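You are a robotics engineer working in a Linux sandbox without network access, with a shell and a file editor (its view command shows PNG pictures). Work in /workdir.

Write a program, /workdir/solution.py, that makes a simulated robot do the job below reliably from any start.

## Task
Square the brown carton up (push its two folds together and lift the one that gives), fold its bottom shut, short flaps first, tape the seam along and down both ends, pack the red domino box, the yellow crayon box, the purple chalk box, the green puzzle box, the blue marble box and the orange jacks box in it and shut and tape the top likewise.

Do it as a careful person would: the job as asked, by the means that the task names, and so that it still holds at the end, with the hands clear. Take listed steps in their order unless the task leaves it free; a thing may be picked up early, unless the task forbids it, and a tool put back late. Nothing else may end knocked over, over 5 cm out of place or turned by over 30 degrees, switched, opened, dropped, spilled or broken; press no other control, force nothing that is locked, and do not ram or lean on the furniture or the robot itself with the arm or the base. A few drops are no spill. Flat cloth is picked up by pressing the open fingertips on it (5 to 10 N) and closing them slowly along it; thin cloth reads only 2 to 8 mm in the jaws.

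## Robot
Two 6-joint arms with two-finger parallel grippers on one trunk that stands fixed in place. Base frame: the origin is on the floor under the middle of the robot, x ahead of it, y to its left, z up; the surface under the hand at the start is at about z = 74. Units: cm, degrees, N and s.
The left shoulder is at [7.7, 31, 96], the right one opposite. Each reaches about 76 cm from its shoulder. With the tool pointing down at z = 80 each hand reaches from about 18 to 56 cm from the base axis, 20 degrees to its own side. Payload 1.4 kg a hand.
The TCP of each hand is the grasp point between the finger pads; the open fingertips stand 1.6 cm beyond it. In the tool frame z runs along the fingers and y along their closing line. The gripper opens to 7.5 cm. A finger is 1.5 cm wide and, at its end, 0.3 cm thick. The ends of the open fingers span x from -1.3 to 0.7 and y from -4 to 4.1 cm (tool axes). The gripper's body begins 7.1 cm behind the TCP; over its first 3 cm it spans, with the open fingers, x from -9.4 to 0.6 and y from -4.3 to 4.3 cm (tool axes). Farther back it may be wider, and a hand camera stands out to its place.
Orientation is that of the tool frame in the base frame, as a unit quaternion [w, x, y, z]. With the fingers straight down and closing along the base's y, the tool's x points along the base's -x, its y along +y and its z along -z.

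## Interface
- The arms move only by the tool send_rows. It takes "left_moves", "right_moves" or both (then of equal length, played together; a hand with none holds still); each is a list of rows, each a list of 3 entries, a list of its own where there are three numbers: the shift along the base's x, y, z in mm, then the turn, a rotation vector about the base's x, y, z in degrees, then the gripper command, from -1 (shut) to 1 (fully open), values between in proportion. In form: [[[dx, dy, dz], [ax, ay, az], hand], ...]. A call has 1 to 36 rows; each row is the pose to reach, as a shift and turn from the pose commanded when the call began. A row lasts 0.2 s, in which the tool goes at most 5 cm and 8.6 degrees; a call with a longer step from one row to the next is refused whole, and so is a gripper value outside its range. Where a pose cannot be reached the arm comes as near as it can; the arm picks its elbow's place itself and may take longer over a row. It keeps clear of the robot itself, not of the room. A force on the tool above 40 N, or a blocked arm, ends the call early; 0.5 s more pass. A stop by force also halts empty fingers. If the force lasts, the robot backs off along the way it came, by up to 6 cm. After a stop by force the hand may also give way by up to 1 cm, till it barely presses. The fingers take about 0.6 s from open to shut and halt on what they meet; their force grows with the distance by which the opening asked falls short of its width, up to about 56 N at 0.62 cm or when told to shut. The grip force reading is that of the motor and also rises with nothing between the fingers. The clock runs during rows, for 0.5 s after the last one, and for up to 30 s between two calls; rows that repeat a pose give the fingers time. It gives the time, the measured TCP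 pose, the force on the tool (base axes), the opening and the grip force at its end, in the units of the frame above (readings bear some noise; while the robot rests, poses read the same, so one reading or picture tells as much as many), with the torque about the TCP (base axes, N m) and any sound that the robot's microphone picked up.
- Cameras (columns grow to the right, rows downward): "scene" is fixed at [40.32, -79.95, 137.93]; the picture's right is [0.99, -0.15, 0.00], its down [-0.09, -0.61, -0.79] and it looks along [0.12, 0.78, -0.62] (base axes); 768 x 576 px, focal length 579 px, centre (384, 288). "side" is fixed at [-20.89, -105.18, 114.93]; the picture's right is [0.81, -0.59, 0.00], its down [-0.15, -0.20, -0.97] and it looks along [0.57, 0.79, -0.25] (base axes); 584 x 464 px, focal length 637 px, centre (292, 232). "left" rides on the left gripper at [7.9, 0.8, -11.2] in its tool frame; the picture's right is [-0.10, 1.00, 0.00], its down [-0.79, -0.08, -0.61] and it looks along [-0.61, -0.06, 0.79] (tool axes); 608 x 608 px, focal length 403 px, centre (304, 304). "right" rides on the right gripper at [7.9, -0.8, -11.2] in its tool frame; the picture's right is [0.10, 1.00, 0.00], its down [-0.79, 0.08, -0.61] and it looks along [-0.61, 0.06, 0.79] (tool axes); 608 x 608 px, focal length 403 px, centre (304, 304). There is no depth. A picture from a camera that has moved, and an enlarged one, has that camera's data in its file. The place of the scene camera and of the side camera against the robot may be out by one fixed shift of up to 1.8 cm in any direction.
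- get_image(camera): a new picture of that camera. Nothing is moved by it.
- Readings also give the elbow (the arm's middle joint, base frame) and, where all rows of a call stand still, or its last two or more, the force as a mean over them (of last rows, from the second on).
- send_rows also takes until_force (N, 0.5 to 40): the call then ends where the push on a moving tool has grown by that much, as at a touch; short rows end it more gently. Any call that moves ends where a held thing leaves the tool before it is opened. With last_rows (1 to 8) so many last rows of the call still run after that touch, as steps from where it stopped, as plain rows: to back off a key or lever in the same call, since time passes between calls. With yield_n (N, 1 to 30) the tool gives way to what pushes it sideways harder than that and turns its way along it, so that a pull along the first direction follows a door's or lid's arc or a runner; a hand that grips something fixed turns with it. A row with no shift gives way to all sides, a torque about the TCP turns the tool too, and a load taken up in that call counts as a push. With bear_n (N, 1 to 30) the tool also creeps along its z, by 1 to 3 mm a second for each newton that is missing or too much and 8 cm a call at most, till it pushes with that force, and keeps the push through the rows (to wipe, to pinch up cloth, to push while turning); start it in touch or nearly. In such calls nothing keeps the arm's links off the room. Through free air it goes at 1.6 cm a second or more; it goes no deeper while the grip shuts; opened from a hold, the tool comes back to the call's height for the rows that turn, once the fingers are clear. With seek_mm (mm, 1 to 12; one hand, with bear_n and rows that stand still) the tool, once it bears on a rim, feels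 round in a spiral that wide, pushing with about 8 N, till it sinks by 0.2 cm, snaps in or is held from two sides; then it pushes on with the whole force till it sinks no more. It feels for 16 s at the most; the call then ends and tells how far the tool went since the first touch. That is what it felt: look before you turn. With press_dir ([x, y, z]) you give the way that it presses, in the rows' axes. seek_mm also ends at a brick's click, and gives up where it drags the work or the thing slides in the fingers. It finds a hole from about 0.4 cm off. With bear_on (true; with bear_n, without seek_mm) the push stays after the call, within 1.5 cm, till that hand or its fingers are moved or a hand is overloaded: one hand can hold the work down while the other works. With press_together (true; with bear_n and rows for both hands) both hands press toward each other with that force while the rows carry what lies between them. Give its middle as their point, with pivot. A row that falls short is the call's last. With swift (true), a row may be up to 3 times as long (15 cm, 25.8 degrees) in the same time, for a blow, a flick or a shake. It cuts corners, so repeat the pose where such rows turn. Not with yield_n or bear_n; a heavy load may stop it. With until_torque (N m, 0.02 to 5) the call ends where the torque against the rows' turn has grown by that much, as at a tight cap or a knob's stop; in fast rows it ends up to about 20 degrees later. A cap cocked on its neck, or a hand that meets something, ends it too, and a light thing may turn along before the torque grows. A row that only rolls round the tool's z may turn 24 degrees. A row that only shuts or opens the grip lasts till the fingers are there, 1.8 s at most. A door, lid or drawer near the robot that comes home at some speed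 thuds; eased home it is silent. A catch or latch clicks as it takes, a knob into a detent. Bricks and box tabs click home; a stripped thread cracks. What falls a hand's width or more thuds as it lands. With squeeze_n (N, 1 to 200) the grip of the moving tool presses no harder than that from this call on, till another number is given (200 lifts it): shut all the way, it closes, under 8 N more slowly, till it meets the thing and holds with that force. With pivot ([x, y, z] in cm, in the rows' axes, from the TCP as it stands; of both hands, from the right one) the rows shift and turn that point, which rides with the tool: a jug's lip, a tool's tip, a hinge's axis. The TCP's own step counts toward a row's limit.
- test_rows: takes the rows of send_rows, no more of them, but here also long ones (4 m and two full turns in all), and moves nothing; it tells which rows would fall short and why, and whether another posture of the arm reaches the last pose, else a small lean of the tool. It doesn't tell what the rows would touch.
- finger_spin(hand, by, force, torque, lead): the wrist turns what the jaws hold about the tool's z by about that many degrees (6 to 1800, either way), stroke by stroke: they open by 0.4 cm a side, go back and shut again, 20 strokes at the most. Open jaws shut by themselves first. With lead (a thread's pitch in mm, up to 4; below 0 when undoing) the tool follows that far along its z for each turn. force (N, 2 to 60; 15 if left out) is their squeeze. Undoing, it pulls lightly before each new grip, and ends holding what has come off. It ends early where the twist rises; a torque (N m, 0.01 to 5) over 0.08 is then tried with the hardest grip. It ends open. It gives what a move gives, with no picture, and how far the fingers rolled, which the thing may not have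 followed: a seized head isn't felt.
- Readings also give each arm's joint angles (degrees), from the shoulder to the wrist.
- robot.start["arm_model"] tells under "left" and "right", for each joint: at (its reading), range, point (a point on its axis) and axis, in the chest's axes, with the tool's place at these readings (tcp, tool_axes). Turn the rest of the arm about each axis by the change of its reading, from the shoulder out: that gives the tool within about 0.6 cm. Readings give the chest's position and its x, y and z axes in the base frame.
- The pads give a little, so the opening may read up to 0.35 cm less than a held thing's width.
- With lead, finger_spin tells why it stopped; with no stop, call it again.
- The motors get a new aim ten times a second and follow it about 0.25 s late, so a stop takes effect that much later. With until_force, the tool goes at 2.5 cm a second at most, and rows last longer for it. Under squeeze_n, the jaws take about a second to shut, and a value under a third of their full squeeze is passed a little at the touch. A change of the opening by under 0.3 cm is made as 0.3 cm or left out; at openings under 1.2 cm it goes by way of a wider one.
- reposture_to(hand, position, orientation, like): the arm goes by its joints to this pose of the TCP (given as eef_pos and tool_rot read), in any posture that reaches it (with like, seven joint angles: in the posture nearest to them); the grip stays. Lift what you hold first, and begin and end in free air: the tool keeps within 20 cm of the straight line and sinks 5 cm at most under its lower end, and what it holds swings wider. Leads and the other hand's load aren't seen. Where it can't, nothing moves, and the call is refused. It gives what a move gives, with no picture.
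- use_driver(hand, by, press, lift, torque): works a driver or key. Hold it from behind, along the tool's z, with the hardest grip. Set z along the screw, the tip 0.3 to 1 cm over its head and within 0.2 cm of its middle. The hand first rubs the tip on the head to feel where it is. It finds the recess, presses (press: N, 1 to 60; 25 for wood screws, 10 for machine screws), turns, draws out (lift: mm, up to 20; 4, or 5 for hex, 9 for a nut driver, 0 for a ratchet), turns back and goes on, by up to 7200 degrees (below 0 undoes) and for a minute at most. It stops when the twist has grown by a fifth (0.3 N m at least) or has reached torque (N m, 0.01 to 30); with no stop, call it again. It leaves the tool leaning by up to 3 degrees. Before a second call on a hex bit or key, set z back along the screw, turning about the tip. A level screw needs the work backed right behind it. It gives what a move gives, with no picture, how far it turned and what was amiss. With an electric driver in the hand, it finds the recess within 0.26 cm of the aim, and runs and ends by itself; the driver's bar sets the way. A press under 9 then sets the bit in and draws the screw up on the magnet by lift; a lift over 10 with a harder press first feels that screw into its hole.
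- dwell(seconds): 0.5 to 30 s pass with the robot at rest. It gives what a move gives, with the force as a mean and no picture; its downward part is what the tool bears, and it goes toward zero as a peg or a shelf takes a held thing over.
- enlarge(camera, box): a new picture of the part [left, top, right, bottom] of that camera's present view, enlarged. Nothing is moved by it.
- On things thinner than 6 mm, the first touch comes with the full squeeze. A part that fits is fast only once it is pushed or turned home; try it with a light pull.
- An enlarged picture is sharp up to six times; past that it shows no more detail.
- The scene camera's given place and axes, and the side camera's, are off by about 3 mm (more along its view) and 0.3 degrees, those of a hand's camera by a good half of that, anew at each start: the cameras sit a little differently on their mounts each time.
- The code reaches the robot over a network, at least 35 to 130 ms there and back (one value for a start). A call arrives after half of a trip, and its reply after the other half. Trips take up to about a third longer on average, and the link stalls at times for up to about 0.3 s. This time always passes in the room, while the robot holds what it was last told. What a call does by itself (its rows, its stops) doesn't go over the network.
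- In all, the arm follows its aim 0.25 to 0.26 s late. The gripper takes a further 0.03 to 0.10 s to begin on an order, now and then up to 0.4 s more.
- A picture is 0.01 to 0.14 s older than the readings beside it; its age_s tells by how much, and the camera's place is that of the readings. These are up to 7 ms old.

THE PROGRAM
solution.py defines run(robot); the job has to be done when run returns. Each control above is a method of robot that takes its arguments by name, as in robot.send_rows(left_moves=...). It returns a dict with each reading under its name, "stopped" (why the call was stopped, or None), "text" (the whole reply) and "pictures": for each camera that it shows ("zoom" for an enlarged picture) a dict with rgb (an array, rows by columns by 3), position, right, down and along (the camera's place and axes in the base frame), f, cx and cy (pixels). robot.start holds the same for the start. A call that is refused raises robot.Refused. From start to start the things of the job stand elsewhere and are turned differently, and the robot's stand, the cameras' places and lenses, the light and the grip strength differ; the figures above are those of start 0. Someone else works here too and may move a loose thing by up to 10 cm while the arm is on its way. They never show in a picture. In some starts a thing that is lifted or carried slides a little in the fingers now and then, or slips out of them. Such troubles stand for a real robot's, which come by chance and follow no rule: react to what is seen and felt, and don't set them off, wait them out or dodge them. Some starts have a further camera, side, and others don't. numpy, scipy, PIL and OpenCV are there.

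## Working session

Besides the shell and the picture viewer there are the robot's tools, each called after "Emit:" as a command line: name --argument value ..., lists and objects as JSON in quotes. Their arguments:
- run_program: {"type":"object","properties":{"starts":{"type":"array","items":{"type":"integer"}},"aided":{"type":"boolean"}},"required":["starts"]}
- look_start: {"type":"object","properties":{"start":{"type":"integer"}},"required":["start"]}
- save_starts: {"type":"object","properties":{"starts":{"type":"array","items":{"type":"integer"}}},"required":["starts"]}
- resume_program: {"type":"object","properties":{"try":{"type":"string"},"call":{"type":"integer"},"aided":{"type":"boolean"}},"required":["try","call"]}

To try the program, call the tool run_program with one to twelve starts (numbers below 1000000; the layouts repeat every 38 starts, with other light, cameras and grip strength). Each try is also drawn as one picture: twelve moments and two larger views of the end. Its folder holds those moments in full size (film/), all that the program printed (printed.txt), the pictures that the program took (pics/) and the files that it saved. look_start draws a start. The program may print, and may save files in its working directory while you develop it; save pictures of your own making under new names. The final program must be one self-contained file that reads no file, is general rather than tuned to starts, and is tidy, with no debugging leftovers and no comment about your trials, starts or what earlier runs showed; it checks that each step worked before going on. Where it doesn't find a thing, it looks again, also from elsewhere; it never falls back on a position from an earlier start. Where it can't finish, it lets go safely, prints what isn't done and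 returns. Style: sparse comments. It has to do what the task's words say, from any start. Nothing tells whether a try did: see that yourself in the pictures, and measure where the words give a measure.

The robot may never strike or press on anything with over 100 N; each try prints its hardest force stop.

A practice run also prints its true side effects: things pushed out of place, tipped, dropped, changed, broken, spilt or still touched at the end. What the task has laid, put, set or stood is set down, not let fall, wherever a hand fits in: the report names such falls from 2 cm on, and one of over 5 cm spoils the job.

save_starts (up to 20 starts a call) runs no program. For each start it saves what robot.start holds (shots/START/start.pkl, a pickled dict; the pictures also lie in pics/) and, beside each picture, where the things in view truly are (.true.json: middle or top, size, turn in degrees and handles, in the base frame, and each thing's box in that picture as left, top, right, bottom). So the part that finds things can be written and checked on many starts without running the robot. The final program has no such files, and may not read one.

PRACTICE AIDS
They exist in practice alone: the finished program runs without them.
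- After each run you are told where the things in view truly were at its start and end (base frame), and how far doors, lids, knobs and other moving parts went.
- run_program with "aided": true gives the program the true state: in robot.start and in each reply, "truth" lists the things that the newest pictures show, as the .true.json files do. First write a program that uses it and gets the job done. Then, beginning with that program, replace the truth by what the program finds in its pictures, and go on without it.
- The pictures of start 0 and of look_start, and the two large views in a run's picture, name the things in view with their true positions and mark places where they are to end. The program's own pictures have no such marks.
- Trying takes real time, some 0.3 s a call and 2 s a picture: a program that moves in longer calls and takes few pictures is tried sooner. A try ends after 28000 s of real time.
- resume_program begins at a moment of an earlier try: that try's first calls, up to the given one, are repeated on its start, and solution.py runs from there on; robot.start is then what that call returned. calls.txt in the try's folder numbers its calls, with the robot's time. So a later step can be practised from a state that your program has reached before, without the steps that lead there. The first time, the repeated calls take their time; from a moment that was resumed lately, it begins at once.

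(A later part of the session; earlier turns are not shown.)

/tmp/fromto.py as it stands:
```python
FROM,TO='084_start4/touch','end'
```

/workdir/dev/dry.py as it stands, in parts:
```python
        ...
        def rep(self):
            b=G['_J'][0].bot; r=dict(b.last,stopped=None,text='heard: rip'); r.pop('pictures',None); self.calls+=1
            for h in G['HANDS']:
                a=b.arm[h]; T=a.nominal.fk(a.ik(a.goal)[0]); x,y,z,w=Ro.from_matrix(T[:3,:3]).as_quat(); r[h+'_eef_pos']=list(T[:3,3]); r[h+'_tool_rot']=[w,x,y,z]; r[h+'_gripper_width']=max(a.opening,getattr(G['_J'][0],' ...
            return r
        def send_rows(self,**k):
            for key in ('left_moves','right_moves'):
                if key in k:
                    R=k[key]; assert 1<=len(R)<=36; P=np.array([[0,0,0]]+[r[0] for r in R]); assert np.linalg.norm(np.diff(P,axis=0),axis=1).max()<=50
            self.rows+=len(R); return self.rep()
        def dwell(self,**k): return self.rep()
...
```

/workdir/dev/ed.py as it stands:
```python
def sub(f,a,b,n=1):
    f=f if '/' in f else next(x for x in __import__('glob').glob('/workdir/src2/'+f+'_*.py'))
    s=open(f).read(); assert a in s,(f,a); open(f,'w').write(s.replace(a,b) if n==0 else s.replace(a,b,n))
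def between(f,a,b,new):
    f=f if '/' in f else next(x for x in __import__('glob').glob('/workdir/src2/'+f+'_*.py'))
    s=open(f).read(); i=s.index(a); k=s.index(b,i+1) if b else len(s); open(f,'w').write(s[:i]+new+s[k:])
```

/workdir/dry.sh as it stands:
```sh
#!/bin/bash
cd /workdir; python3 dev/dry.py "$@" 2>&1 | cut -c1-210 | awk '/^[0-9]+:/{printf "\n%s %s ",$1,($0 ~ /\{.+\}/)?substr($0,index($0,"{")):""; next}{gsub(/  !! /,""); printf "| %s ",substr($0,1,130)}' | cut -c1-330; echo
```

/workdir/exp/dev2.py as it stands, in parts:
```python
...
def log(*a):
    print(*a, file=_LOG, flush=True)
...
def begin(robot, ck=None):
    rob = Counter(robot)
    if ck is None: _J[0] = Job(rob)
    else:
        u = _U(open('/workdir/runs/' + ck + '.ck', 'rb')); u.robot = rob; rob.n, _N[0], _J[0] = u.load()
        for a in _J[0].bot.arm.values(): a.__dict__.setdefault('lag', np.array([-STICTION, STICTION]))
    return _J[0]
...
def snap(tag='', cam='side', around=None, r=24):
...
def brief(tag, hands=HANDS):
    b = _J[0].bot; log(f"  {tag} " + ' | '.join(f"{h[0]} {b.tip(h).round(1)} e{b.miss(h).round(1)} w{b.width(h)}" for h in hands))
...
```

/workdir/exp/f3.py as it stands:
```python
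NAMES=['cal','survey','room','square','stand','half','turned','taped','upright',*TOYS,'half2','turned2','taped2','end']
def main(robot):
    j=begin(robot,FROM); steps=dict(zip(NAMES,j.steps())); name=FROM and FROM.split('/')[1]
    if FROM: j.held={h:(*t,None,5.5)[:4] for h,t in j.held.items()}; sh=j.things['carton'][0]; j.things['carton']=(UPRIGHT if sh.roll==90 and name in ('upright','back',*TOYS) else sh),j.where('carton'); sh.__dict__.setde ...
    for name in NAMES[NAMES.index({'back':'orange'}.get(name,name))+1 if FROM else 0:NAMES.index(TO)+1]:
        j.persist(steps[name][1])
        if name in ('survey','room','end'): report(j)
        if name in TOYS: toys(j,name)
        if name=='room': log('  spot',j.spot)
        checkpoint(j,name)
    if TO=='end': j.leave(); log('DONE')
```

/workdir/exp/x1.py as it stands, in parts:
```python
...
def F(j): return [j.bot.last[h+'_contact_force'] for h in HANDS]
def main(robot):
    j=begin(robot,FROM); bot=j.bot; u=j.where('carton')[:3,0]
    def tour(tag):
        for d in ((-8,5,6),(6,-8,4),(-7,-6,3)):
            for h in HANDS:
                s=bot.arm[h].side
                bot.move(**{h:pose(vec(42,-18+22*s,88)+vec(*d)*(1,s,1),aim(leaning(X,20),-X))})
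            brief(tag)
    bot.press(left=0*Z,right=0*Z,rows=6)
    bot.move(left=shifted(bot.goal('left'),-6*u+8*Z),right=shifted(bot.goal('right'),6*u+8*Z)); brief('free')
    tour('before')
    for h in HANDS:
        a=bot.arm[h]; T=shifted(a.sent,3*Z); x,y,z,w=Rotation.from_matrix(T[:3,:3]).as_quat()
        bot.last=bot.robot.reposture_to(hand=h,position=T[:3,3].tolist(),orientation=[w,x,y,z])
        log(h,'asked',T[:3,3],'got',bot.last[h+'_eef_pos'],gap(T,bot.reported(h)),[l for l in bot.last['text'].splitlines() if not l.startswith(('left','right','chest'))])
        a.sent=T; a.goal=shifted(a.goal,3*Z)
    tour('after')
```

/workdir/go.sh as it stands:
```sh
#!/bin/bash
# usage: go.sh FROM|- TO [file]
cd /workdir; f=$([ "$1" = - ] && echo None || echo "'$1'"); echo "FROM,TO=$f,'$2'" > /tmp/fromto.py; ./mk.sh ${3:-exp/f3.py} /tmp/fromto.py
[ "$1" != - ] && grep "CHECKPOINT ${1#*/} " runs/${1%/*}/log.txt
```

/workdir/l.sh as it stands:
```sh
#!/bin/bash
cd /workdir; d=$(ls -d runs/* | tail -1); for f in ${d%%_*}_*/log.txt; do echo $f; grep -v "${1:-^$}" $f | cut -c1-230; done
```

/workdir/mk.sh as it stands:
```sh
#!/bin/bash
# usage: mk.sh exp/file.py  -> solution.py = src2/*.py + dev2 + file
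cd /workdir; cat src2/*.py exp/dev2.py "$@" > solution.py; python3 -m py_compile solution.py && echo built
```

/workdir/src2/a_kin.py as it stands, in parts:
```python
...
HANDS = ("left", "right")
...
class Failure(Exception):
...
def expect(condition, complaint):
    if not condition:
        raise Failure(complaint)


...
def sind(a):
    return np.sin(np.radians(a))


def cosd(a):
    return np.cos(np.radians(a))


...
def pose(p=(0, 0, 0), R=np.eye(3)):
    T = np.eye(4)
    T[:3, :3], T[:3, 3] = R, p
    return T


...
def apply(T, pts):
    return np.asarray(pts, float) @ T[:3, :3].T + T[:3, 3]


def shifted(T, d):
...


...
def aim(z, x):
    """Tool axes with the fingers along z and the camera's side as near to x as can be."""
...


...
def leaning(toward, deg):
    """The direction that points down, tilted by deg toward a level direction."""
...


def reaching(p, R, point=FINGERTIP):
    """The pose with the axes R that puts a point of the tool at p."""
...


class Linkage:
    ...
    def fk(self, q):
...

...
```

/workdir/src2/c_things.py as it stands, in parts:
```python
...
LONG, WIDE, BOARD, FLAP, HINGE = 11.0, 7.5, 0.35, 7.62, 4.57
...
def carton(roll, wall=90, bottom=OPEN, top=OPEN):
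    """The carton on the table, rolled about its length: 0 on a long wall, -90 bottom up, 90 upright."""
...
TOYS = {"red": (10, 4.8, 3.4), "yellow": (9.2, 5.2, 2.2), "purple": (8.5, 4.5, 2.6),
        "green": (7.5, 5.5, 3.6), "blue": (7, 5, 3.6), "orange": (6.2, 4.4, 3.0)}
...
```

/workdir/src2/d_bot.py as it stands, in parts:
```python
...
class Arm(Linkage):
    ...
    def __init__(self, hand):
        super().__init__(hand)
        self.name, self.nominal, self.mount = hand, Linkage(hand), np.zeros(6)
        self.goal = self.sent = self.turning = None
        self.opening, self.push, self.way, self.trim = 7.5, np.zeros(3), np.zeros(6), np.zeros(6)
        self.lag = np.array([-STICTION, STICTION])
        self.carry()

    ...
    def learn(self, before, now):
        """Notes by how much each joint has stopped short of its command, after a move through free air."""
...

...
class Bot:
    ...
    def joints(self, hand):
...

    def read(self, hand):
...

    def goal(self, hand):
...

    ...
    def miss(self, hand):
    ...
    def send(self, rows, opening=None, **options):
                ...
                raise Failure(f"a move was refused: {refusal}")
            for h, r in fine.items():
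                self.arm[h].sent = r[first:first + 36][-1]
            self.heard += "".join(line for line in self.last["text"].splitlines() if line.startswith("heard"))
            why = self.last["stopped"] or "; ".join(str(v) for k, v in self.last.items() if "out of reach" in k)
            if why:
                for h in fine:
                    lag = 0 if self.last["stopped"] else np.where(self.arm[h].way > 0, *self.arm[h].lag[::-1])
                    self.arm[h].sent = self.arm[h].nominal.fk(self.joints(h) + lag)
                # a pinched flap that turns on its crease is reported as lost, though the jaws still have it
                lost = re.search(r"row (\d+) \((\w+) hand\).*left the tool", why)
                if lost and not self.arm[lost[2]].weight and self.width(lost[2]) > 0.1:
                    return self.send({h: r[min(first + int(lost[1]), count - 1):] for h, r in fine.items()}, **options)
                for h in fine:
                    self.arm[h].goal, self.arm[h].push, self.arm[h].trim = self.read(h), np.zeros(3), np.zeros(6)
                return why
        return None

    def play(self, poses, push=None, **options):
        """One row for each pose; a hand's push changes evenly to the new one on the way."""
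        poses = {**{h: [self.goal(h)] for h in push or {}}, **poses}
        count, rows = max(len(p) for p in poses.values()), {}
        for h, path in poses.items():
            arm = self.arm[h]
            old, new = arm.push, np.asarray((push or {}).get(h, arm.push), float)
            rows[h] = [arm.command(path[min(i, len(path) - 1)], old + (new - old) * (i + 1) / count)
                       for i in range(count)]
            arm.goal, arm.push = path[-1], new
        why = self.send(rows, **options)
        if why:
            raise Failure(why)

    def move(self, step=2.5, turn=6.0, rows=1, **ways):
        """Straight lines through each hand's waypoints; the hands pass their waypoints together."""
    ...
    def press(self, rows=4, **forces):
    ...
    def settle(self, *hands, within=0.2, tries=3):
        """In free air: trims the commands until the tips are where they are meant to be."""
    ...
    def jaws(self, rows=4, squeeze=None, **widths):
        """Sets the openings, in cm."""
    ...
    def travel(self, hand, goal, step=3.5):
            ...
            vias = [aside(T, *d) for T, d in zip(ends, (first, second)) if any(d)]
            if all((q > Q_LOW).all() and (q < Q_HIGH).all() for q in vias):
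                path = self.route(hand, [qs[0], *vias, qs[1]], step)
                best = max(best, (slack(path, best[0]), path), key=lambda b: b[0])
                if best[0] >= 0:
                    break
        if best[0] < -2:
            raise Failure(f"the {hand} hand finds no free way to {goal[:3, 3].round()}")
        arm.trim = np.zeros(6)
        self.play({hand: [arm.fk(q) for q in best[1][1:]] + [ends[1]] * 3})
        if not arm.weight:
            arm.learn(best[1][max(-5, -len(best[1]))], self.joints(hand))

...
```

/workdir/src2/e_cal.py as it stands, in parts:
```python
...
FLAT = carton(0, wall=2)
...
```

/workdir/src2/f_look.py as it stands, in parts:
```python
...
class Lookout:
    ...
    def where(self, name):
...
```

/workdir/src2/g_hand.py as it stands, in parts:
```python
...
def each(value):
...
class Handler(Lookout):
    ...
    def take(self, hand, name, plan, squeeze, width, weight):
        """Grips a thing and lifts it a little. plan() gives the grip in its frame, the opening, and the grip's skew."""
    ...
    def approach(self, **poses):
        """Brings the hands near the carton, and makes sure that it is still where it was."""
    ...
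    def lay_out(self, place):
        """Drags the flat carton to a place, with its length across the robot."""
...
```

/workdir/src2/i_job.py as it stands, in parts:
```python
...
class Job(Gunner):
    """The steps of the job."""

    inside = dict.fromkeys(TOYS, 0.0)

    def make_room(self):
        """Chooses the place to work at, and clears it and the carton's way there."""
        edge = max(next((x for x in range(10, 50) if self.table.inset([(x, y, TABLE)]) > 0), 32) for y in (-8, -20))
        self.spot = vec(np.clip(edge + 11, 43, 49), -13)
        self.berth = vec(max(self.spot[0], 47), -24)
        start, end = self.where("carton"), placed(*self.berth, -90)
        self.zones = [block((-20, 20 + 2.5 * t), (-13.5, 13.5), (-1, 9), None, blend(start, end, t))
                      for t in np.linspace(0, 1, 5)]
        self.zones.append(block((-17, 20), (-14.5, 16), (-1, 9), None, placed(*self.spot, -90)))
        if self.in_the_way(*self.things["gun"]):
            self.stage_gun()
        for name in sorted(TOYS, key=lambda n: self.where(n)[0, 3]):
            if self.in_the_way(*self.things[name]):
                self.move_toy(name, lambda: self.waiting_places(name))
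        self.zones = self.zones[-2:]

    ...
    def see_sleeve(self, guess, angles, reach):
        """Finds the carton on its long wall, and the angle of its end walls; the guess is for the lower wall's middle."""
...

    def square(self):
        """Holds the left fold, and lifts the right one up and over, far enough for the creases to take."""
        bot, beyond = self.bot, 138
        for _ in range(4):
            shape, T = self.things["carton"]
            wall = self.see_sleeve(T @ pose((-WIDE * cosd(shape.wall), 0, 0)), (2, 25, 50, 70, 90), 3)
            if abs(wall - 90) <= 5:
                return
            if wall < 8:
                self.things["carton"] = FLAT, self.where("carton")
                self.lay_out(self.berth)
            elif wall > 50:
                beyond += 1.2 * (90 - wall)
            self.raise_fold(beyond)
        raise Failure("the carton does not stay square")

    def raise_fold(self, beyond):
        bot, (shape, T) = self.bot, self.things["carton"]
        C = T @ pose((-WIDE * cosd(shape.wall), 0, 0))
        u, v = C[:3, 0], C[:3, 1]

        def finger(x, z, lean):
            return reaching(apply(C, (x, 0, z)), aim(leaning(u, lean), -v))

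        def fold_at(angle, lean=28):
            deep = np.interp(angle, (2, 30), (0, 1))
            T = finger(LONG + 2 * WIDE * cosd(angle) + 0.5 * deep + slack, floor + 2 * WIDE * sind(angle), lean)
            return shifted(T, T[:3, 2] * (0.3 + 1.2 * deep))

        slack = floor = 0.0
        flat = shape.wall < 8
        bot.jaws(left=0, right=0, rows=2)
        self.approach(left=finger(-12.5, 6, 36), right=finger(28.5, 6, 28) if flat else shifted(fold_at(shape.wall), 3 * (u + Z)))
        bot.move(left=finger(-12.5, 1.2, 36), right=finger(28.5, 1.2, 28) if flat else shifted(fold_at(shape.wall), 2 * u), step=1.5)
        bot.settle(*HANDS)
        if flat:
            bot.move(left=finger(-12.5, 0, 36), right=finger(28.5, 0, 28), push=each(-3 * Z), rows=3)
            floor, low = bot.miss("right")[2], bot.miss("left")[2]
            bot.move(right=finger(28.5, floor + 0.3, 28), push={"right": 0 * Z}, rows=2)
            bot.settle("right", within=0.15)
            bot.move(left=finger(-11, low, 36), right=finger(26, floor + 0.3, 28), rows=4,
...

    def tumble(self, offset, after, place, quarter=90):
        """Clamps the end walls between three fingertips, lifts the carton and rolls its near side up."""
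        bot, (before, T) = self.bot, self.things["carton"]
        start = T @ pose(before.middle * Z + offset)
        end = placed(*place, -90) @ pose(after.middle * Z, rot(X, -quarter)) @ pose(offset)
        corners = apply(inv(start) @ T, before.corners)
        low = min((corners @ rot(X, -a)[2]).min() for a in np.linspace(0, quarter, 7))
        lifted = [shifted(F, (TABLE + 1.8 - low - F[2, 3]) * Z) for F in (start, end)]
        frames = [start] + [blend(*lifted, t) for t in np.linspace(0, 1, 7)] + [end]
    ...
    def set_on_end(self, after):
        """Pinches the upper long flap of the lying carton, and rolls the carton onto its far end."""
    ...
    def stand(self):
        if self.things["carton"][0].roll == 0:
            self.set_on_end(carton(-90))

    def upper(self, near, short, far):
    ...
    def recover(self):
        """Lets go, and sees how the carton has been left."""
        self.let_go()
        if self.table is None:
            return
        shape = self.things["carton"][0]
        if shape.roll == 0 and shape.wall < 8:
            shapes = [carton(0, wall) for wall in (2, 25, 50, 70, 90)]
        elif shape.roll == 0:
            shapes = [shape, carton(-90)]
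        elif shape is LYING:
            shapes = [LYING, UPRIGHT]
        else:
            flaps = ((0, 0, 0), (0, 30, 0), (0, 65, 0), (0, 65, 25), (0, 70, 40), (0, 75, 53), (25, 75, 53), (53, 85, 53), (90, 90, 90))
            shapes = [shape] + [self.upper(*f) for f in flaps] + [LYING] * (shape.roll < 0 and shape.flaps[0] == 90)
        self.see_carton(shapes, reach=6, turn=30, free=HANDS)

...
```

```bash
cd /workdir; for s in 1 2 8; do echo $s; grep "raise_fold:18\(0[4-9]\|1\)\|raise_fold:1797" runs/083_start$s/trace.txt | tail -13 | head -11 | sed 's/square:[0-9]*>raise_fold//; s/ w0.0//g' | cut -c1-150; grep "see.*w[0-9]* n" runs/083_start$s/log.txt | head -6 | cut -c1-150; done
```

```text
1
189 :1804 l [43.9 -4.7 74. ] e[ 0.2 -0.2  0.3] r1 p[  1. -14.  -3.] r [ 45.4 -40.5  80.2] e[-0.   0.9 -0.1] r1 p[-1. 14. -0.]
190 :1804 l [44.  -4.6 73.9] e[ 0.2 -0.   0.2] r1 p[ 0. -8. -3.] r [ 45.4 -38.6  83.4] e[0.1 0.4 0. ] r1 p[-0.  8. -0.]
191 :1804 l [44.  -4.5 73.9] e[0.2 0.1 0.2] r1 p[ 0. -4. -3.] r [ 45.3 -36.1  85.9] e[ 0.1 -0.2  0.2] r1 p[-0.  4. -0.]
192 :1804 l [44.  -4.4 73.9] e[0.2 0.2 0.2] r1 p[ 0. -2. -3.] r [ 45.1 -32.7  87.7] e[ 0.1 -0.4  0.5] r2 p[-0.  2. -0.]
193 :1804 l [44.  -4.4 73.9] e[0.2 0.2 0.1] r1 p[ 0. -2. -3.] r [ 44.9 -29.1  88.5] e[ 0.1 -0.2  0.8] r1 p[-0.  2. -0.]
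194 :1806 l [44.  -4.4 73.9] e[0.2 0.2 0.2] r0 p[ 0. -2. -3.] r [ 44.7 -26.6  88.9] e[-0.   0.3  1. ] r1 p[-0.  2. -2.]
195 :1807 l [44.  -4.4 73.9] e[0.2 0.2 0.2] r1 p[ 0. -2. -3.] r [ 44.8 -26.6  88.7] e[0.1 0.3 0.8] r1 p[-0.  1. -9.]
196 :1808 l [43.  10.8 83.3] e[-0.1  0.3 -0.7] r1 r [ 44.8 -26.6  88.7] e[0.1 0.3 0.8] r1 p[-0.  1. -9.]
197 :1810 r [ 44.3 -22.3  85.3] e[-0.3  1.2 -1.7] r3 p[-0.  1. -8.]
198 :1810 r [ 44.3 -19.6  83. ] e[-0.2  0.9 -2.5] r2 p[-0.  1. -6.]
199 :1810 r [ 44.1 -17.   81.2] e[-0.2  0.1 -1.5] r1 p[-0.  1. -6.]
  see square:1760>lay_out:1425 (43.0,-24.0,-90)->(44.6,-23.9,-87) r0 w2 n279 sh0.95 sc0.97 v1 | [44.5, -16.1, 74.2] yaw -87.0 tilt 0 wall 2.0 
2
202 :1804 l [43.3 -3.7 74. ] e[ 0.4 -0.3  0.3] r2 p[  0. -14.  -3.] r [ 43.7 -39.6  80.2] e[-0.   0.8  0.2] r1 p[-0. 14. -0.]
203 :1804 l [43.3 -3.6 73.9] e[ 0.4 -0.1  0.2] r2 p[ 0. -8. -3.] r [ 43.8 -37.6  83.5] e[0.1 0.4 0.3] r1 p[-0.  8. -0.]
204 :1804 l [43.4 -3.4 73.8] e[0.4 0.  0.1] r2 p[ 0. -4. -3.] r [ 43.7 -35.1  85.8] e[ 0.2 -0.3  0.2] r1 p[-0.  4. -0.]
205 :1804 l [43.4 -3.4 73.8] e[0.4 0.1 0.1] r1 p[ 0. -2. -3.] r [ 43.6 -31.6  87.6] e[ 0.1 -0.4  0.5] r1 p[-0.  2. -0.]
206 :1804 l [43.4 -3.4 73.8] e[0.4 0.1 0.1] r2 p[ 0. -2. -3.] r [ 43.5 -28.2  88.4] e[ 0.1 -0.3  0.8] r1 p[-0.  2. -0.]
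207 :1806 l [43.4 -3.4 73.8] e[0.4 0.1 0.1] r1 p[ 0. -2. -3.] r [ 43.5 -25.8  88.8] e[0.1 0.1 1. ] r2 p[-0.  2. -2.]
208 :1807 l [43.4 -3.4 73.8] e[0.4 0.1 0.1] r1 p[ 0. -2. -3.] r [ 43.5 -25.9  88.6] e[0.1 0.  0.9] r1 p[-0.  1. -9.]
209 :1808 l [43.  12.  83.4] e[ 0.4  0.3 -0.6] r1 r [ 43.5 -25.9  88.7] e[0.1 0.  0.9] r1 p[-0.  1. -9.]
210 :1810 r [ 43.3 -21.6  85.5] e[-0.   1.  -1.4] r3 p[-0.  1. -8.]
211 :1810 r [ 43.9 -18.4  83.6] e[ 0.7  1.  -1.7] r3 p[-0.  1. -6.]
212 :1810 r [ 43.4 -15.7  81.1] e[ 0.2  0.4 -1.4] r1 p[-0.  1. -6.]
  see square:1760>lay_out:1425 (43.0,-24.0,-90)->(43.2,-24.2,-89) r0 w2 n281 sh0.98 sc0.90 v1 | [43.0, -16.7, 74.2] yaw -89.0 tilt 0 wall 2.0 
  see persist:2221>recover:2213 (43.2,-24.2,-89)->(43.3,-22.8,-89) r0 w2 n281 sh0.96 sc0.91 v1 | [43.1, -15.3, 74.2] yaw -89.0 tilt 0 wall 2.0 
8
156 :1804 l [43.5 -5.7 74.1] e[ 0.2 -0.4  0.4] r2 p[ -0. -14.  -3.] r [ 42.9 -41.4  80.4] e[-0.   0.6 -0.1] r1 p[ 0. 14. -0.]
157 :1804 l [43.5 -5.5 73.9] e[ 0.2 -0.2  0.2] r2 p[-0. -8. -3.] r [ 42.9 -39.4  83.7] e[-0.1  0.2  0.1] r1 p[ 0.  8. -0.]
158 :1804 l [43.5 -5.4 73.8] e[ 0.2 -0.1  0.1] r1 p[-0. -4. -3.] r [ 43.  -36.8  86.1] e[ 0.  -0.3  0.2] r0 p[ 0.  4. -0.]
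159 :1804 l [43.5 -5.3 73.8] e[ 0.2 -0.1  0.1] r1 p[-0. -2. -3.] r [ 42.9 -33.8  87.8] e[-0.1 -0.9  0.3] r1 p[ 0.  2. -0.]
160 :1804 l [43.5 -5.3 73.8] e[ 0.2 -0.1  0.1] r2 p[-0. -2. -3.] r [ 42.9 -30.   88.7] e[-0.2 -0.4  0.8] r1 p[ 0.  2. -0.]
161 :1806 l [43.5 -5.3 73.8] e[ 0.2 -0.   0.1] r1 p[-0. -2. -3.] r [ 42.9 -27.6  89.1] e[-0.1 -0.   1. ] r1 p[ 0.  2. -2.]
162 :1807 l [43.5 -5.3 73.8] e[ 0.2 -0.1  0.1] r1 p[-0. -2. -3.] r [ 42.9 -27.6  89. ] e[-0.2 -0.1  0.9] r1 p[ 0.  1. -9.]
163 :1808 l [43.2 10.2 83.1] e[-0.2  0.1 -0.9] r1 r [ 42.9 -27.6  89. ] e[-0.2 -0.1  0.9] r1 p[ 0.  1. -9.]
164 :1810 r [ 43.  -23.   85.6] e[-0.1  1.1 -1.6] r3 p[ 0.  1. -8.]
165 :1810 r [ 43.4 -20.4  83.6] e[ 0.3  0.7 -2.1] r32 p[ 0.  1. -6.]
166 :1810 r [ 43.5 -18.5  82.3] e[ 0.3 -0.8 -0.6] r1 p[ 0.  1. -6.]
  see square:1760>lay_out:1425 (43.0,-24.0,-90)->(43.1,-24.4,-91) r0 w2 n219 sh0.96 sc0.90 v1 | [43.2, -17.0, 74.2] yaw -91.0 tilt 0 wall 2.0 
```

```bash
cd /workdir; python3 - <<'E'
s=open('exp/x1.py').read()
s=s[:s.index('def main')]+'''def anchor(bot,h):
    a=bot.arm[h]; T=a.sent; x,y,z,w=Rotation.from_matrix(T[:3,:3]).as_quat()
    try:
        bot.last=bot.robot.reposture_to(hand=h,position=T[:3,3].tolist(),orientation=[w,x,y,z],like=bot.last[h+'_joint angles'])
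        log(h,[l for l in bot.last['text'].splitlines() if not l.startswith(('left','right','chest'))])
    except Exception as e: log(repr(e))
def main(robot):
    j=begin(robot,FROM); bot=j.bot; u=j.where('carton')[:3,0]
    bot.press(left=18*u-3*Z,right=-18*u,rows=6); brief('f18'); log(F(j))
    r=[[[0,0,0],[0,0,0],-1.0]]*7
    bot.last=bot.robot.send_rows(left_moves=r,right_moves=r,bear_n=28,press_together=True)
    brief('n'); log(F(j)); snap('n')
    for h in HANDS:
        anchor(bot,h); brief('anch'); log(F(j))
    snap('n')
    bot.press(left=8*u-3*Z,right=-8*u,rows=4); brief('f8'); log(F(j)); snap('n')
    bot.press(left=0*Z,right=0*Z,rows=6); brief('f0'); log(F(j))
    bot.move(left=shifted(bot.goal('left'),-6*u+8*Z),right=shifted(bot.goal('right'),6*u+8*Z)); brief('free'); log(F(j))
'''
open('exp/x1.py','w').write(s)
E
./go.sh 084_start4/touch end exp/x1.py
```

```text
built
CHECKPOINT touch call 199 t 330.4 real 222
```

Emit:
resume_program --try "084_start4" --call 199 --aided true

```text
start 4: the program ran to its end; ended at 342 s after 11 calls; force stops 0; side effects: none; picture: runs/087_start4/film.png
truly, at the start (base frame, cm): brown carton middle [45.7, -23.6, 74.2], turned -68.0 degrees; red domino box middle [50.9, -1.4, 75.7], turned 10.0 degrees; brown carton inside top [42.0, -25.0, 81.8], turned -68.0 degrees; yellow crayon box middle [57.6, 18.8, 75.1], turned -171.0 degrees; purple chalk box middle [33.6, -0.4, 75.3], turned 127.0 degrees; green puzzle box middle [45.2, 10.8, 75.8], turned 75.0 degrees; blue marble box middle [34.8, 20.5, 75.8], turned 56.0 degrees; orange jacks box middle [66.2, 1.5, 75.5], turned 79.0 degrees; brown carton left bottom flap middle [37.0, -23.3, 74.8], turned to 0.0 degrees (shut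 90.0, open 0.0); brown carton front bottom flap middle [37.9, -26.7, 74.2], turned to 0.0 degrees (shut 90.0, open 0.0); brown carton left wall middle [44.4, -20.3, 74.8], turned to 2.0 degrees (shut 90.0, open 0.0); pink gift tray middle [45.0, 57.8, 76.5], turned -90.0 degrees; brown carton back bottom flap middle [43.5, -40.6, 75.1], turned to 0.0 degrees (shut 90.0, open 0.0); brown carton back wall middle [51.3, -37.5, 75.1], turned to 178.0 degrees (shut 90.0, open 0.0); brown carton left top flap middle [51.8, -17.3, 74.8], turned to 0.0 degrees (shut 90.0, open 0.0); brown carton front top flap middle [53.5, -20.5, 74.2], turned to 0.0 degrees (shut 90.0, open 0.0)
truly, at the end (base frame, cm): brown carton middle [48.2, -16.6, 74.2], turned -90.0 degrees; red domino box middle [61.1, 10.8, 75.7], turned 20.0 degrees; brown carton inside top [44.2, -16.6, 81.8], turned -90.0 degrees; yellow crayon box middle [57.6, 18.8, 75.1], turned -171.0 degrees; purple chalk box middle [31.2, 7.8, 75.3], turned -159.0 degrees; green puzzle box middle [44.7, 9.9, 75.8], turned 77.0 degrees; blue marble box middle [34.8, 20.5, 75.8], turned 56.0 degrees; orange jacks box middle [48.7, 18.7, 75.5], turned 99.0 degrees; brown carton left wall middle [48.2, -13.1, 74.8], turned to 2.0 degrees (shut 90.0, open 0.0); brown carton right wall middle [48.1, -35.2, 74.4], turned to 2.0 degrees (shut 90.0, open 0.0); brown carton left bottom flap middle [40.2, -13.1, 74.8], turned to 0.4 degrees (shut 90.0, open 0.0); brown carton left top flap middle [56.2, -13.2, 74.8], turned to -0.0 degrees (shut 90.0, open 0.0); brown carton right bottom flap middle [40.1, -35.1, 74.4], turned to -0.0 degrees (shut 90.0, open 0.0); brown carton right top flap middle [56.1, -35.2, 74.4], turned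 to -0.0 degrees (shut 90.0, open 0.0); red tape gun middle [55.1, -62.4, 76.9], turned 0.0 degrees; brown carton back wall middle [48.1, -31.6, 75.1], turned to 178.0 degrees (shut 90.0, open 0.0)
truly, parts that move: brown carton left bottom flap turns from 90 (shut) to 0 (open) degrees: 0 at the start, 0 to 0.4 on the way, 0.4 at the end; brown carton front bottom flap turns from 90 (shut) to 0 (open) degrees: 0 at the start, 0 to 0 on the way, 0 at the end; brown carton left wall turns from 90 (shut) to 0 (open) degrees: 2 at the start, 2 to 20.7 on the way, 2 at the end; brown carton back bottom flap turns from 90 (shut) to 0 (open) degrees: 0 at the start, 0 to 0 on the way, 0 at the end; brown carton back wall turns from 90 (shut) to 0 (open) degrees: 178 at the start, 159.3 to 178 on the way, 178 at the end; brown carton left top flap turns from 90 (shut) to 0 (open) degrees: 0 at the start, 0 to 0 on the way, -0 at the end; brown carton front top flap turns from 90 (shut) to 0 (open) degrees: 0 at the start, 0 to 0.1 on the way, 0.1 at the end; brown carton right wall turns from 90 (shut) to 0 (open) degrees: 2 at the start, 2 to 20.7 on the way, 2 at the end
```

```bash
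cd /workdir; ./l.sh
```

```text
runs/087_start4/log.txt
  f18 l [47.9 -6.2 73.9] e[ 0.6 -0.5  0.4] w0.0 | r [ 47.4 -42.   76.6] e[ 0.1  0.5 -0.3] w0.0
[[5.6, 13.2, 1.1], [-1.0, -16.3, -1.2]]
  n l [49.6 -6.9 73.9] e[ 2.3 -1.2  0.4] w0.0 | r [ 47.3 -41.6  78.8] e[-0.   0.9  1.8] w0.0
[[-7.5, 25.2, 5.8], [-0.5, -22.2, 3.5]]
  TRUE n [48.1, -16.9, 74.2] yaw -92.0 tilt 0 wall 20.4 
left ['clock: 335.4']
  anch l [47.9 -6.2 73.9] e[ 0.6 -0.6  0.4] w0.0 | r [ 47.4 -41.2  78.9] e[0.  1.3 2. ] w0.0
[[6.7, 13.9, 1.6], [0.4, -21.6, 3.8]]
right ['clock: 336.3']
  anch l [47.9 -6.2 73.9] e[ 0.7 -0.6  0.4] w0.0 | r [ 47.4 -41.5  78.7] e[0.  1.  1.8] w0.0
[[7.8, 12.9, 1.9], [-1.9, -14.5, 3.4]]
  TRUE n [48.0, -16.6, 74.2] yaw -91.0 tilt 0 wall 19.8 
  f8 l [47.9 -5.9 73.8] e[ 0.6 -0.2  0.2] w0.0 | r [ 47.8 -42.   78.5] e[0.4 0.5 1.6] w0.0
[[7.7, 4.8, 0.1], [-0.2, -6.0, 2.8]]
  TRUE n [48.1, -16.6, 74.2] yaw -91.0 tilt 0 wall 19.0 
  f0 l [47.9 -5.6 73.8] e[0.7 0.  0.3] w0.0 | r [ 48.1 -42.4  78.5] e[0.7 0.1 1.5] w0.0
[[5.4, -1.8, -2.9], [-1.2, -0.4, -0.1]]
  free l [47.   0.4 80.8] e[-0.2  0.1 -0.7] w0.0 | r [ 47.4 -48.6  84.7] e[-0.  -0.1 -0.3] w0.0
[[6.5, -2.8, -1.4], [0.2, 0.5, -2.4]]
```

```bash
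cd /workdir; python3 - <<'E'
exec(open('dev/ed.py').read())
between('i','    def square(self):','    def tumble(self','''    def square(self):
        """Holds the left fold, and lifts the right one up and over, far enough for the creases to take."""
        beyond = 138
        for _ in range(4):
            shape, T = self.things["carton"]
            wall = self.see_sleeve(T @ pose((-WIDE * cosd(shape.wall), 0, 0)), (2, 25, 50, 70, 90), 3)
            if abs(wall - 90) <= 5:
                return
            if wall < 8:
                self.things["carton"] = FLAT, self.where("carton")
                self.lay_out(self.berth)
            elif wall > 50:
                beyond += 1.2 * (90 - wall)
            self.raise_fold(beyond)
        raise Failure("the carton does not stay square")

    def raise_fold(self, beyond):
        bot, (shape, T) = self.bot, self.things["carton"]
        C = T @ pose((-WIDE * cosd(shape.wall), 0, 0))
        u, v = C[:3, 0], C[:3, 1]
        flat, stay, low, slack, floor = shape.wall < 8, 0.0, 0.0, 0.0, 0.0

        def finger(x, z, lean):
            return reaching(apply(C, (x, 0, z)), aim(leaning(u, lean), -v))

        def holding(out=0.0, up=0.0):
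            return finger(stay - 11 - out, low + up, 42)

        def fold_at(angle, lean=28):
            deep = np.interp(angle, (2, 30), (0, 1))
            T = finger(LONG + 2 * WIDE * cosd(angle) + 0.5 * deep + slack, floor + 2 * WIDE * sind(angle), lean)
            return shifted(T, T[:3, 2] * (0.3 + 1.2 * deep))

        def squeeze(force):
            return {"left": force * u - 3 * Z, "right": -force * u}

        beside = finger(28.5, 1.2, 28) if flat else shifted(fold_at(shape.wall), 2 * u)
        bot.jaws(left=0, right=0, rows=2)
        self.approach(left=holding(1.5, 6), right=shifted(beside, 4.5 * Z))
        bot.move(left=holding(1.5, 1.2), right=beside, step=1.5)
        bot.settle(*HANDS)
        if flat:
            bot.move(left=holding(1.5), right=finger(28.5, 0, 28), push=each(-3 * Z), rows=3)
            floor, low = bot.miss("right")[2], bot.miss("left")[2]
            bot.move(right=finger(28.5, floor + 0.3, 28), push={"right": 0 * Z}, rows=2)
            bot.settle("right", within=0.15)
            bot.move(left=holding(), right=finger(26, floor + 0.3, 28), push=squeeze(4), rows=4)
            bot.press(**squeeze(9))
            stay, slack = bot.miss("left") @ u, bot.miss("right") @ u
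            expect(abs(slack - stay) < 3, "the fingers have missed the carton's folds")
            bot.move(left=holding(), right=finger(26 + slack, floor + 2.8, 28), step=0.7)
            bot.press(**squeeze(18), rows=6)
            bot.press_together(28, rows=self.effort)
        else:
            bot.move(left=holding(1.5), push={"left": -3 * Z}, rows=3)
            bot.move(left=holding(), right=fold_at(shape.wall), rows=4)
        for angle, force in ((20, 17), (30, 14), (45, 8), (60, 4), (75, 2), (88, 2)):
            if angle > shape.wall:
                bot.move(right=fold_at(angle), push=squeeze(force if flat else min(force, 9)), step=1.0)
                if flat and angle == 45 and (bot.miss("right") - bot.miss("left")) @ u > 0.8:
                    self.effort = 11
                    bot.move(right=fold_at(4), step=1.0)
                    raise Failure("the folds do not give")
                expect(np.linalg.norm(bot.miss("right")) < 4, "the fold does not rise")
        bot.move(right=fold_at(97, 45), push={"right": -2 * u - 2 * Z}, step=1)
        bot.press(right=-1.5 * u - 9 * Z)
        bot.move(left=[holding(2, 1), holding(7, 5), holding(16, 10)], push={"left": 0 * Z})
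        for angle, lean, force in ((110, 40, 8), (122, 30, 6), (beyond, 20, 6)):
            bot.move(right=fold_at(min(angle, beyond), lean), push={"right": -u - force * Z}, step=1.0)
        bot.robot.dwell(seconds=6)
        bot.move(right=[fold_at(a, 25) for a in (125, 110, 95) if a < beyond], push={"right": -2 * Z}, step=1.5)
        bot.move(right=[shifted(fold_at(80, 25), 2 * u + Z), shifted(fold_at(80, 25), 5 * (u + Z))], push={"right": 0 * Z})
        self.things["carton"] = carton(0), shifted(C, -3 * u)

''')
sub('i','''    inside = dict.fromkeys(TOYS, 0.0)
''','''    inside, effort = dict.fromkeys(TOYS, 0.0), 7
''')
sub('i','''        if self.things["carton"][0].roll == 0:
            self.set_on_end(carton(-90))
''','''        shape = self.things["carton"][0]
        if shape.roll == 0:
            if abs(shape.wall - 90) > 5:
                self.square()
            self.set_on_end(carton(-90))
''')
sub('i','''        if shape.roll == 0 and shape.wall < 8:
            shapes = [carton(0, wall) for wall in (2, 25, 50, 70, 90)]
        elif shape.roll == 0:
            shapes = [shape, carton(-90)]
''','''        if shape.roll == 0:
            shapes = [carton(0, wall) for wall in (2, 25, 50, 70, 90, 110)] + [carton(-90)]
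''')
sub('d','''        self.goal = self.sent = self.turning = None
''','''        self.goal = self.sent = self.turning = None
        self.adrift = False
''')
sub('d','''                    self.arm[h].sent = self.arm[h].nominal.fk(self.joints(h) + lag)
''','''                    self.arm[h].sent, self.arm[h].adrift = self.arm[h].nominal.fk(self.joints(h) + lag), True
''')
sub('d','''    def play(self, poses''','''    def anchor(self, hand):
        """After the robot has changed a command by itself: sets it to the one that is on record here."""
        arm = self.arm[hand]
        x, y, z, w = Rotation.from_matrix(arm.sent[:3, :3]).as_quat()
        with suppress(self.robot.Refused):
            self.last = self.robot.reposture_to(hand=hand, position=arm.sent[:3, 3].tolist(), orientation=[w, x, y, z],
                                                like=self.last[hand + "_joint angles"])
            arm.adrift = bool(self.last["stopped"])

    def press_together(self, force, rows):
        """For a moment, presses the shut hands toward each other harder than commands alone can."""
        still = [[[0, 0, 0], [0, 0, 0], -1]] * rows
        self.last = self.robot.send_rows(left_moves=still, right_moves=still, bear_n=force, press_together=True)
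        for hand, arm in self.arm.items():
            arm.adrift = True
            self.anchor(hand)

    def play(self, poses''')
sub('d','''        if not arm.weight:
            arm.learn(''','''        if arm.adrift:
            self.anchor(hand)
        elif not arm.weight:
            arm.learn(''')
sub('i','(-20, 20 + 2.5 * t)','(-20 - 1.5 * t, 20 + 2.5 * t)')
E
./go.sh - end; (time ./dry.sh 0 4 12 26 -f -e) 2>&1 | tail -12
```

```text
built

0:  | ABORT AttributeError("'Mock' object has no attribute 'reposture_to'") [('main', 2454), ('persist', 2253), ('square', 1782), ('rais 


real	0m3.467s
user	0m3.410s
sys	0m0.193s
```

```bash
cd /workdir; grep -n "class Mock" -A22 dev/dry.py | cut -c1-220
```

```text
32:    class Mock:
33-        class Refused(Exception): pass
34-        def __init__(self): self.start=pickle.load(open(f'/workdir/shots/{s}/start.pkl','rb')); self.pics=self.start['pictures']; self.rows=self.calls=self.shots=0; self.M={}
35-        def rep(self):
36-            b=G['_J'][0].bot; r=dict(b.last,stopped=None,text='heard: rip'); r.pop('pictures',None); self.calls+=1
37-            for h in G['HANDS']:
38-                a=b.arm[h]; T=a.nominal.fk(a.ik(a.goal)[0]); x,y,z,w=Ro.from_matrix(T[:3,:3]).as_quat(); r[h+'_eef_pos']=list(T[:3,3]); r[h+'_tool_rot']=[w,x,y,z]; r[h+'_gripper_width']=max(a.opening,getattr(G['_J'][0
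39-            return r
40-        def send_rows(self,**k):
41-            for key in ('left_moves','right_moves'):
42-                if key in k:
43-                    R=k[key]; assert 1<=len(R)<=36; P=np.array([[0,0,0]]+[r[0] for r in R]); assert np.linalg.norm(np.diff(P,axis=0),axis=1).max()<=50
44-            self.rows+=len(R); return self.rep()
45-        def dwell(self,**k): return self.rep()
46-        def test_rows(self,**k): self.tests=getattr(self,"tests",0)+1; return {"text":""}
47-        def get_image(self,camera):
48-            p=self.pics[camera]; T=G['camera_pose'](p); self.shots+=1
49-            if camera in G['HANDS']:
50-                b=G['_J'][0].bot; old,b.last=b.last,self.start; M=inv(b.reported(camera))@T; b.last=old; T=b.reported(camera)@M
51-            return {'pictures':{camera:render(p,T,p['f'],np.array([p['cx'],p['cy']]))}}
52-        def enlarge(self,camera,box):
53-            p=self.pics[camera]; H,Wd=p['rgb'].shape[:2]; assert 0<=box[0]<box[2]<=Wd and 0<=box[1]<box[3]<=H,box; k=Wd/(box[2]-box[0]); self.shots+=1
54-            return {'pictures':{'zoom':render(p,G['camera_pose'](p),p['f']*k,(np.array([p['cx'],p['cy']])-box[:2])*k)}}
```

```bash
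cd /workdir; python3 - <<'E'
exec(open('dev/ed.py').read())
sub('dev/dry.py','''        def dwell(self,**k): return self.rep()
''','''        def dwell(self,**k): return self.rep()
        def reposture_to(self,**k): return self.rep()
''')
sub('d','''        if arm.adrift:
            self.anchor(hand)
        elif not arm.weight:
            arm.learn(''','''        if not arm.weight and not arm.adrift:
            arm.learn(''')
sub('d','''        arm.trim = np.zeros(6)
        self.play({hand: [arm.fk(q)''','''        if arm.adrift:
            self.anchor(hand)
        arm.trim = np.zeros(6)
        self.play({hand: [arm.fk(q)''')
E
./go.sh - end; (time ./dry.sh 1 2 3 4 5 6 7 8 12 26 -f -e) 2>&1 | tail -16
```

```text
built

1:  | ROOM push_short_flaps:1999 left -0.8 | ROOM push_short_flaps:1999 right -0.8 | ROOM fold_near_flap:2082 left -0.3 | ROOM fold_near_flap:2086 left -0.9 | ROOM fold_near_flap:2086 right -0.9 


real	0m31.594s
user	0m31.047s
sys	0m0.645s
```

```bash
cd /workdir; (time ./dry.sh 2,3,4,5,6,7,8,12,26 -f -e) 2>&1 | sed 's/| ROOM [a-z_]*flaps\?:[0-9]* [a-z]* -[01]\.[0-9] //g' | tail -16
```

```text
2:  
3:  | ROOM take:1240 left -0.1 
4:  
5:  | ROOM drag:1353 left -0.0 
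6:  
7:  
8:  
12:  | ROOM drag:1353 right -0.1 | ROOM take:1228 left -0.8 | ROOM drag:1353 left -0.2 
26: {'fold_far_flap:2028': 14} 


real	2m50.938s
user	4m58.728s
sys	0m2.351s
```

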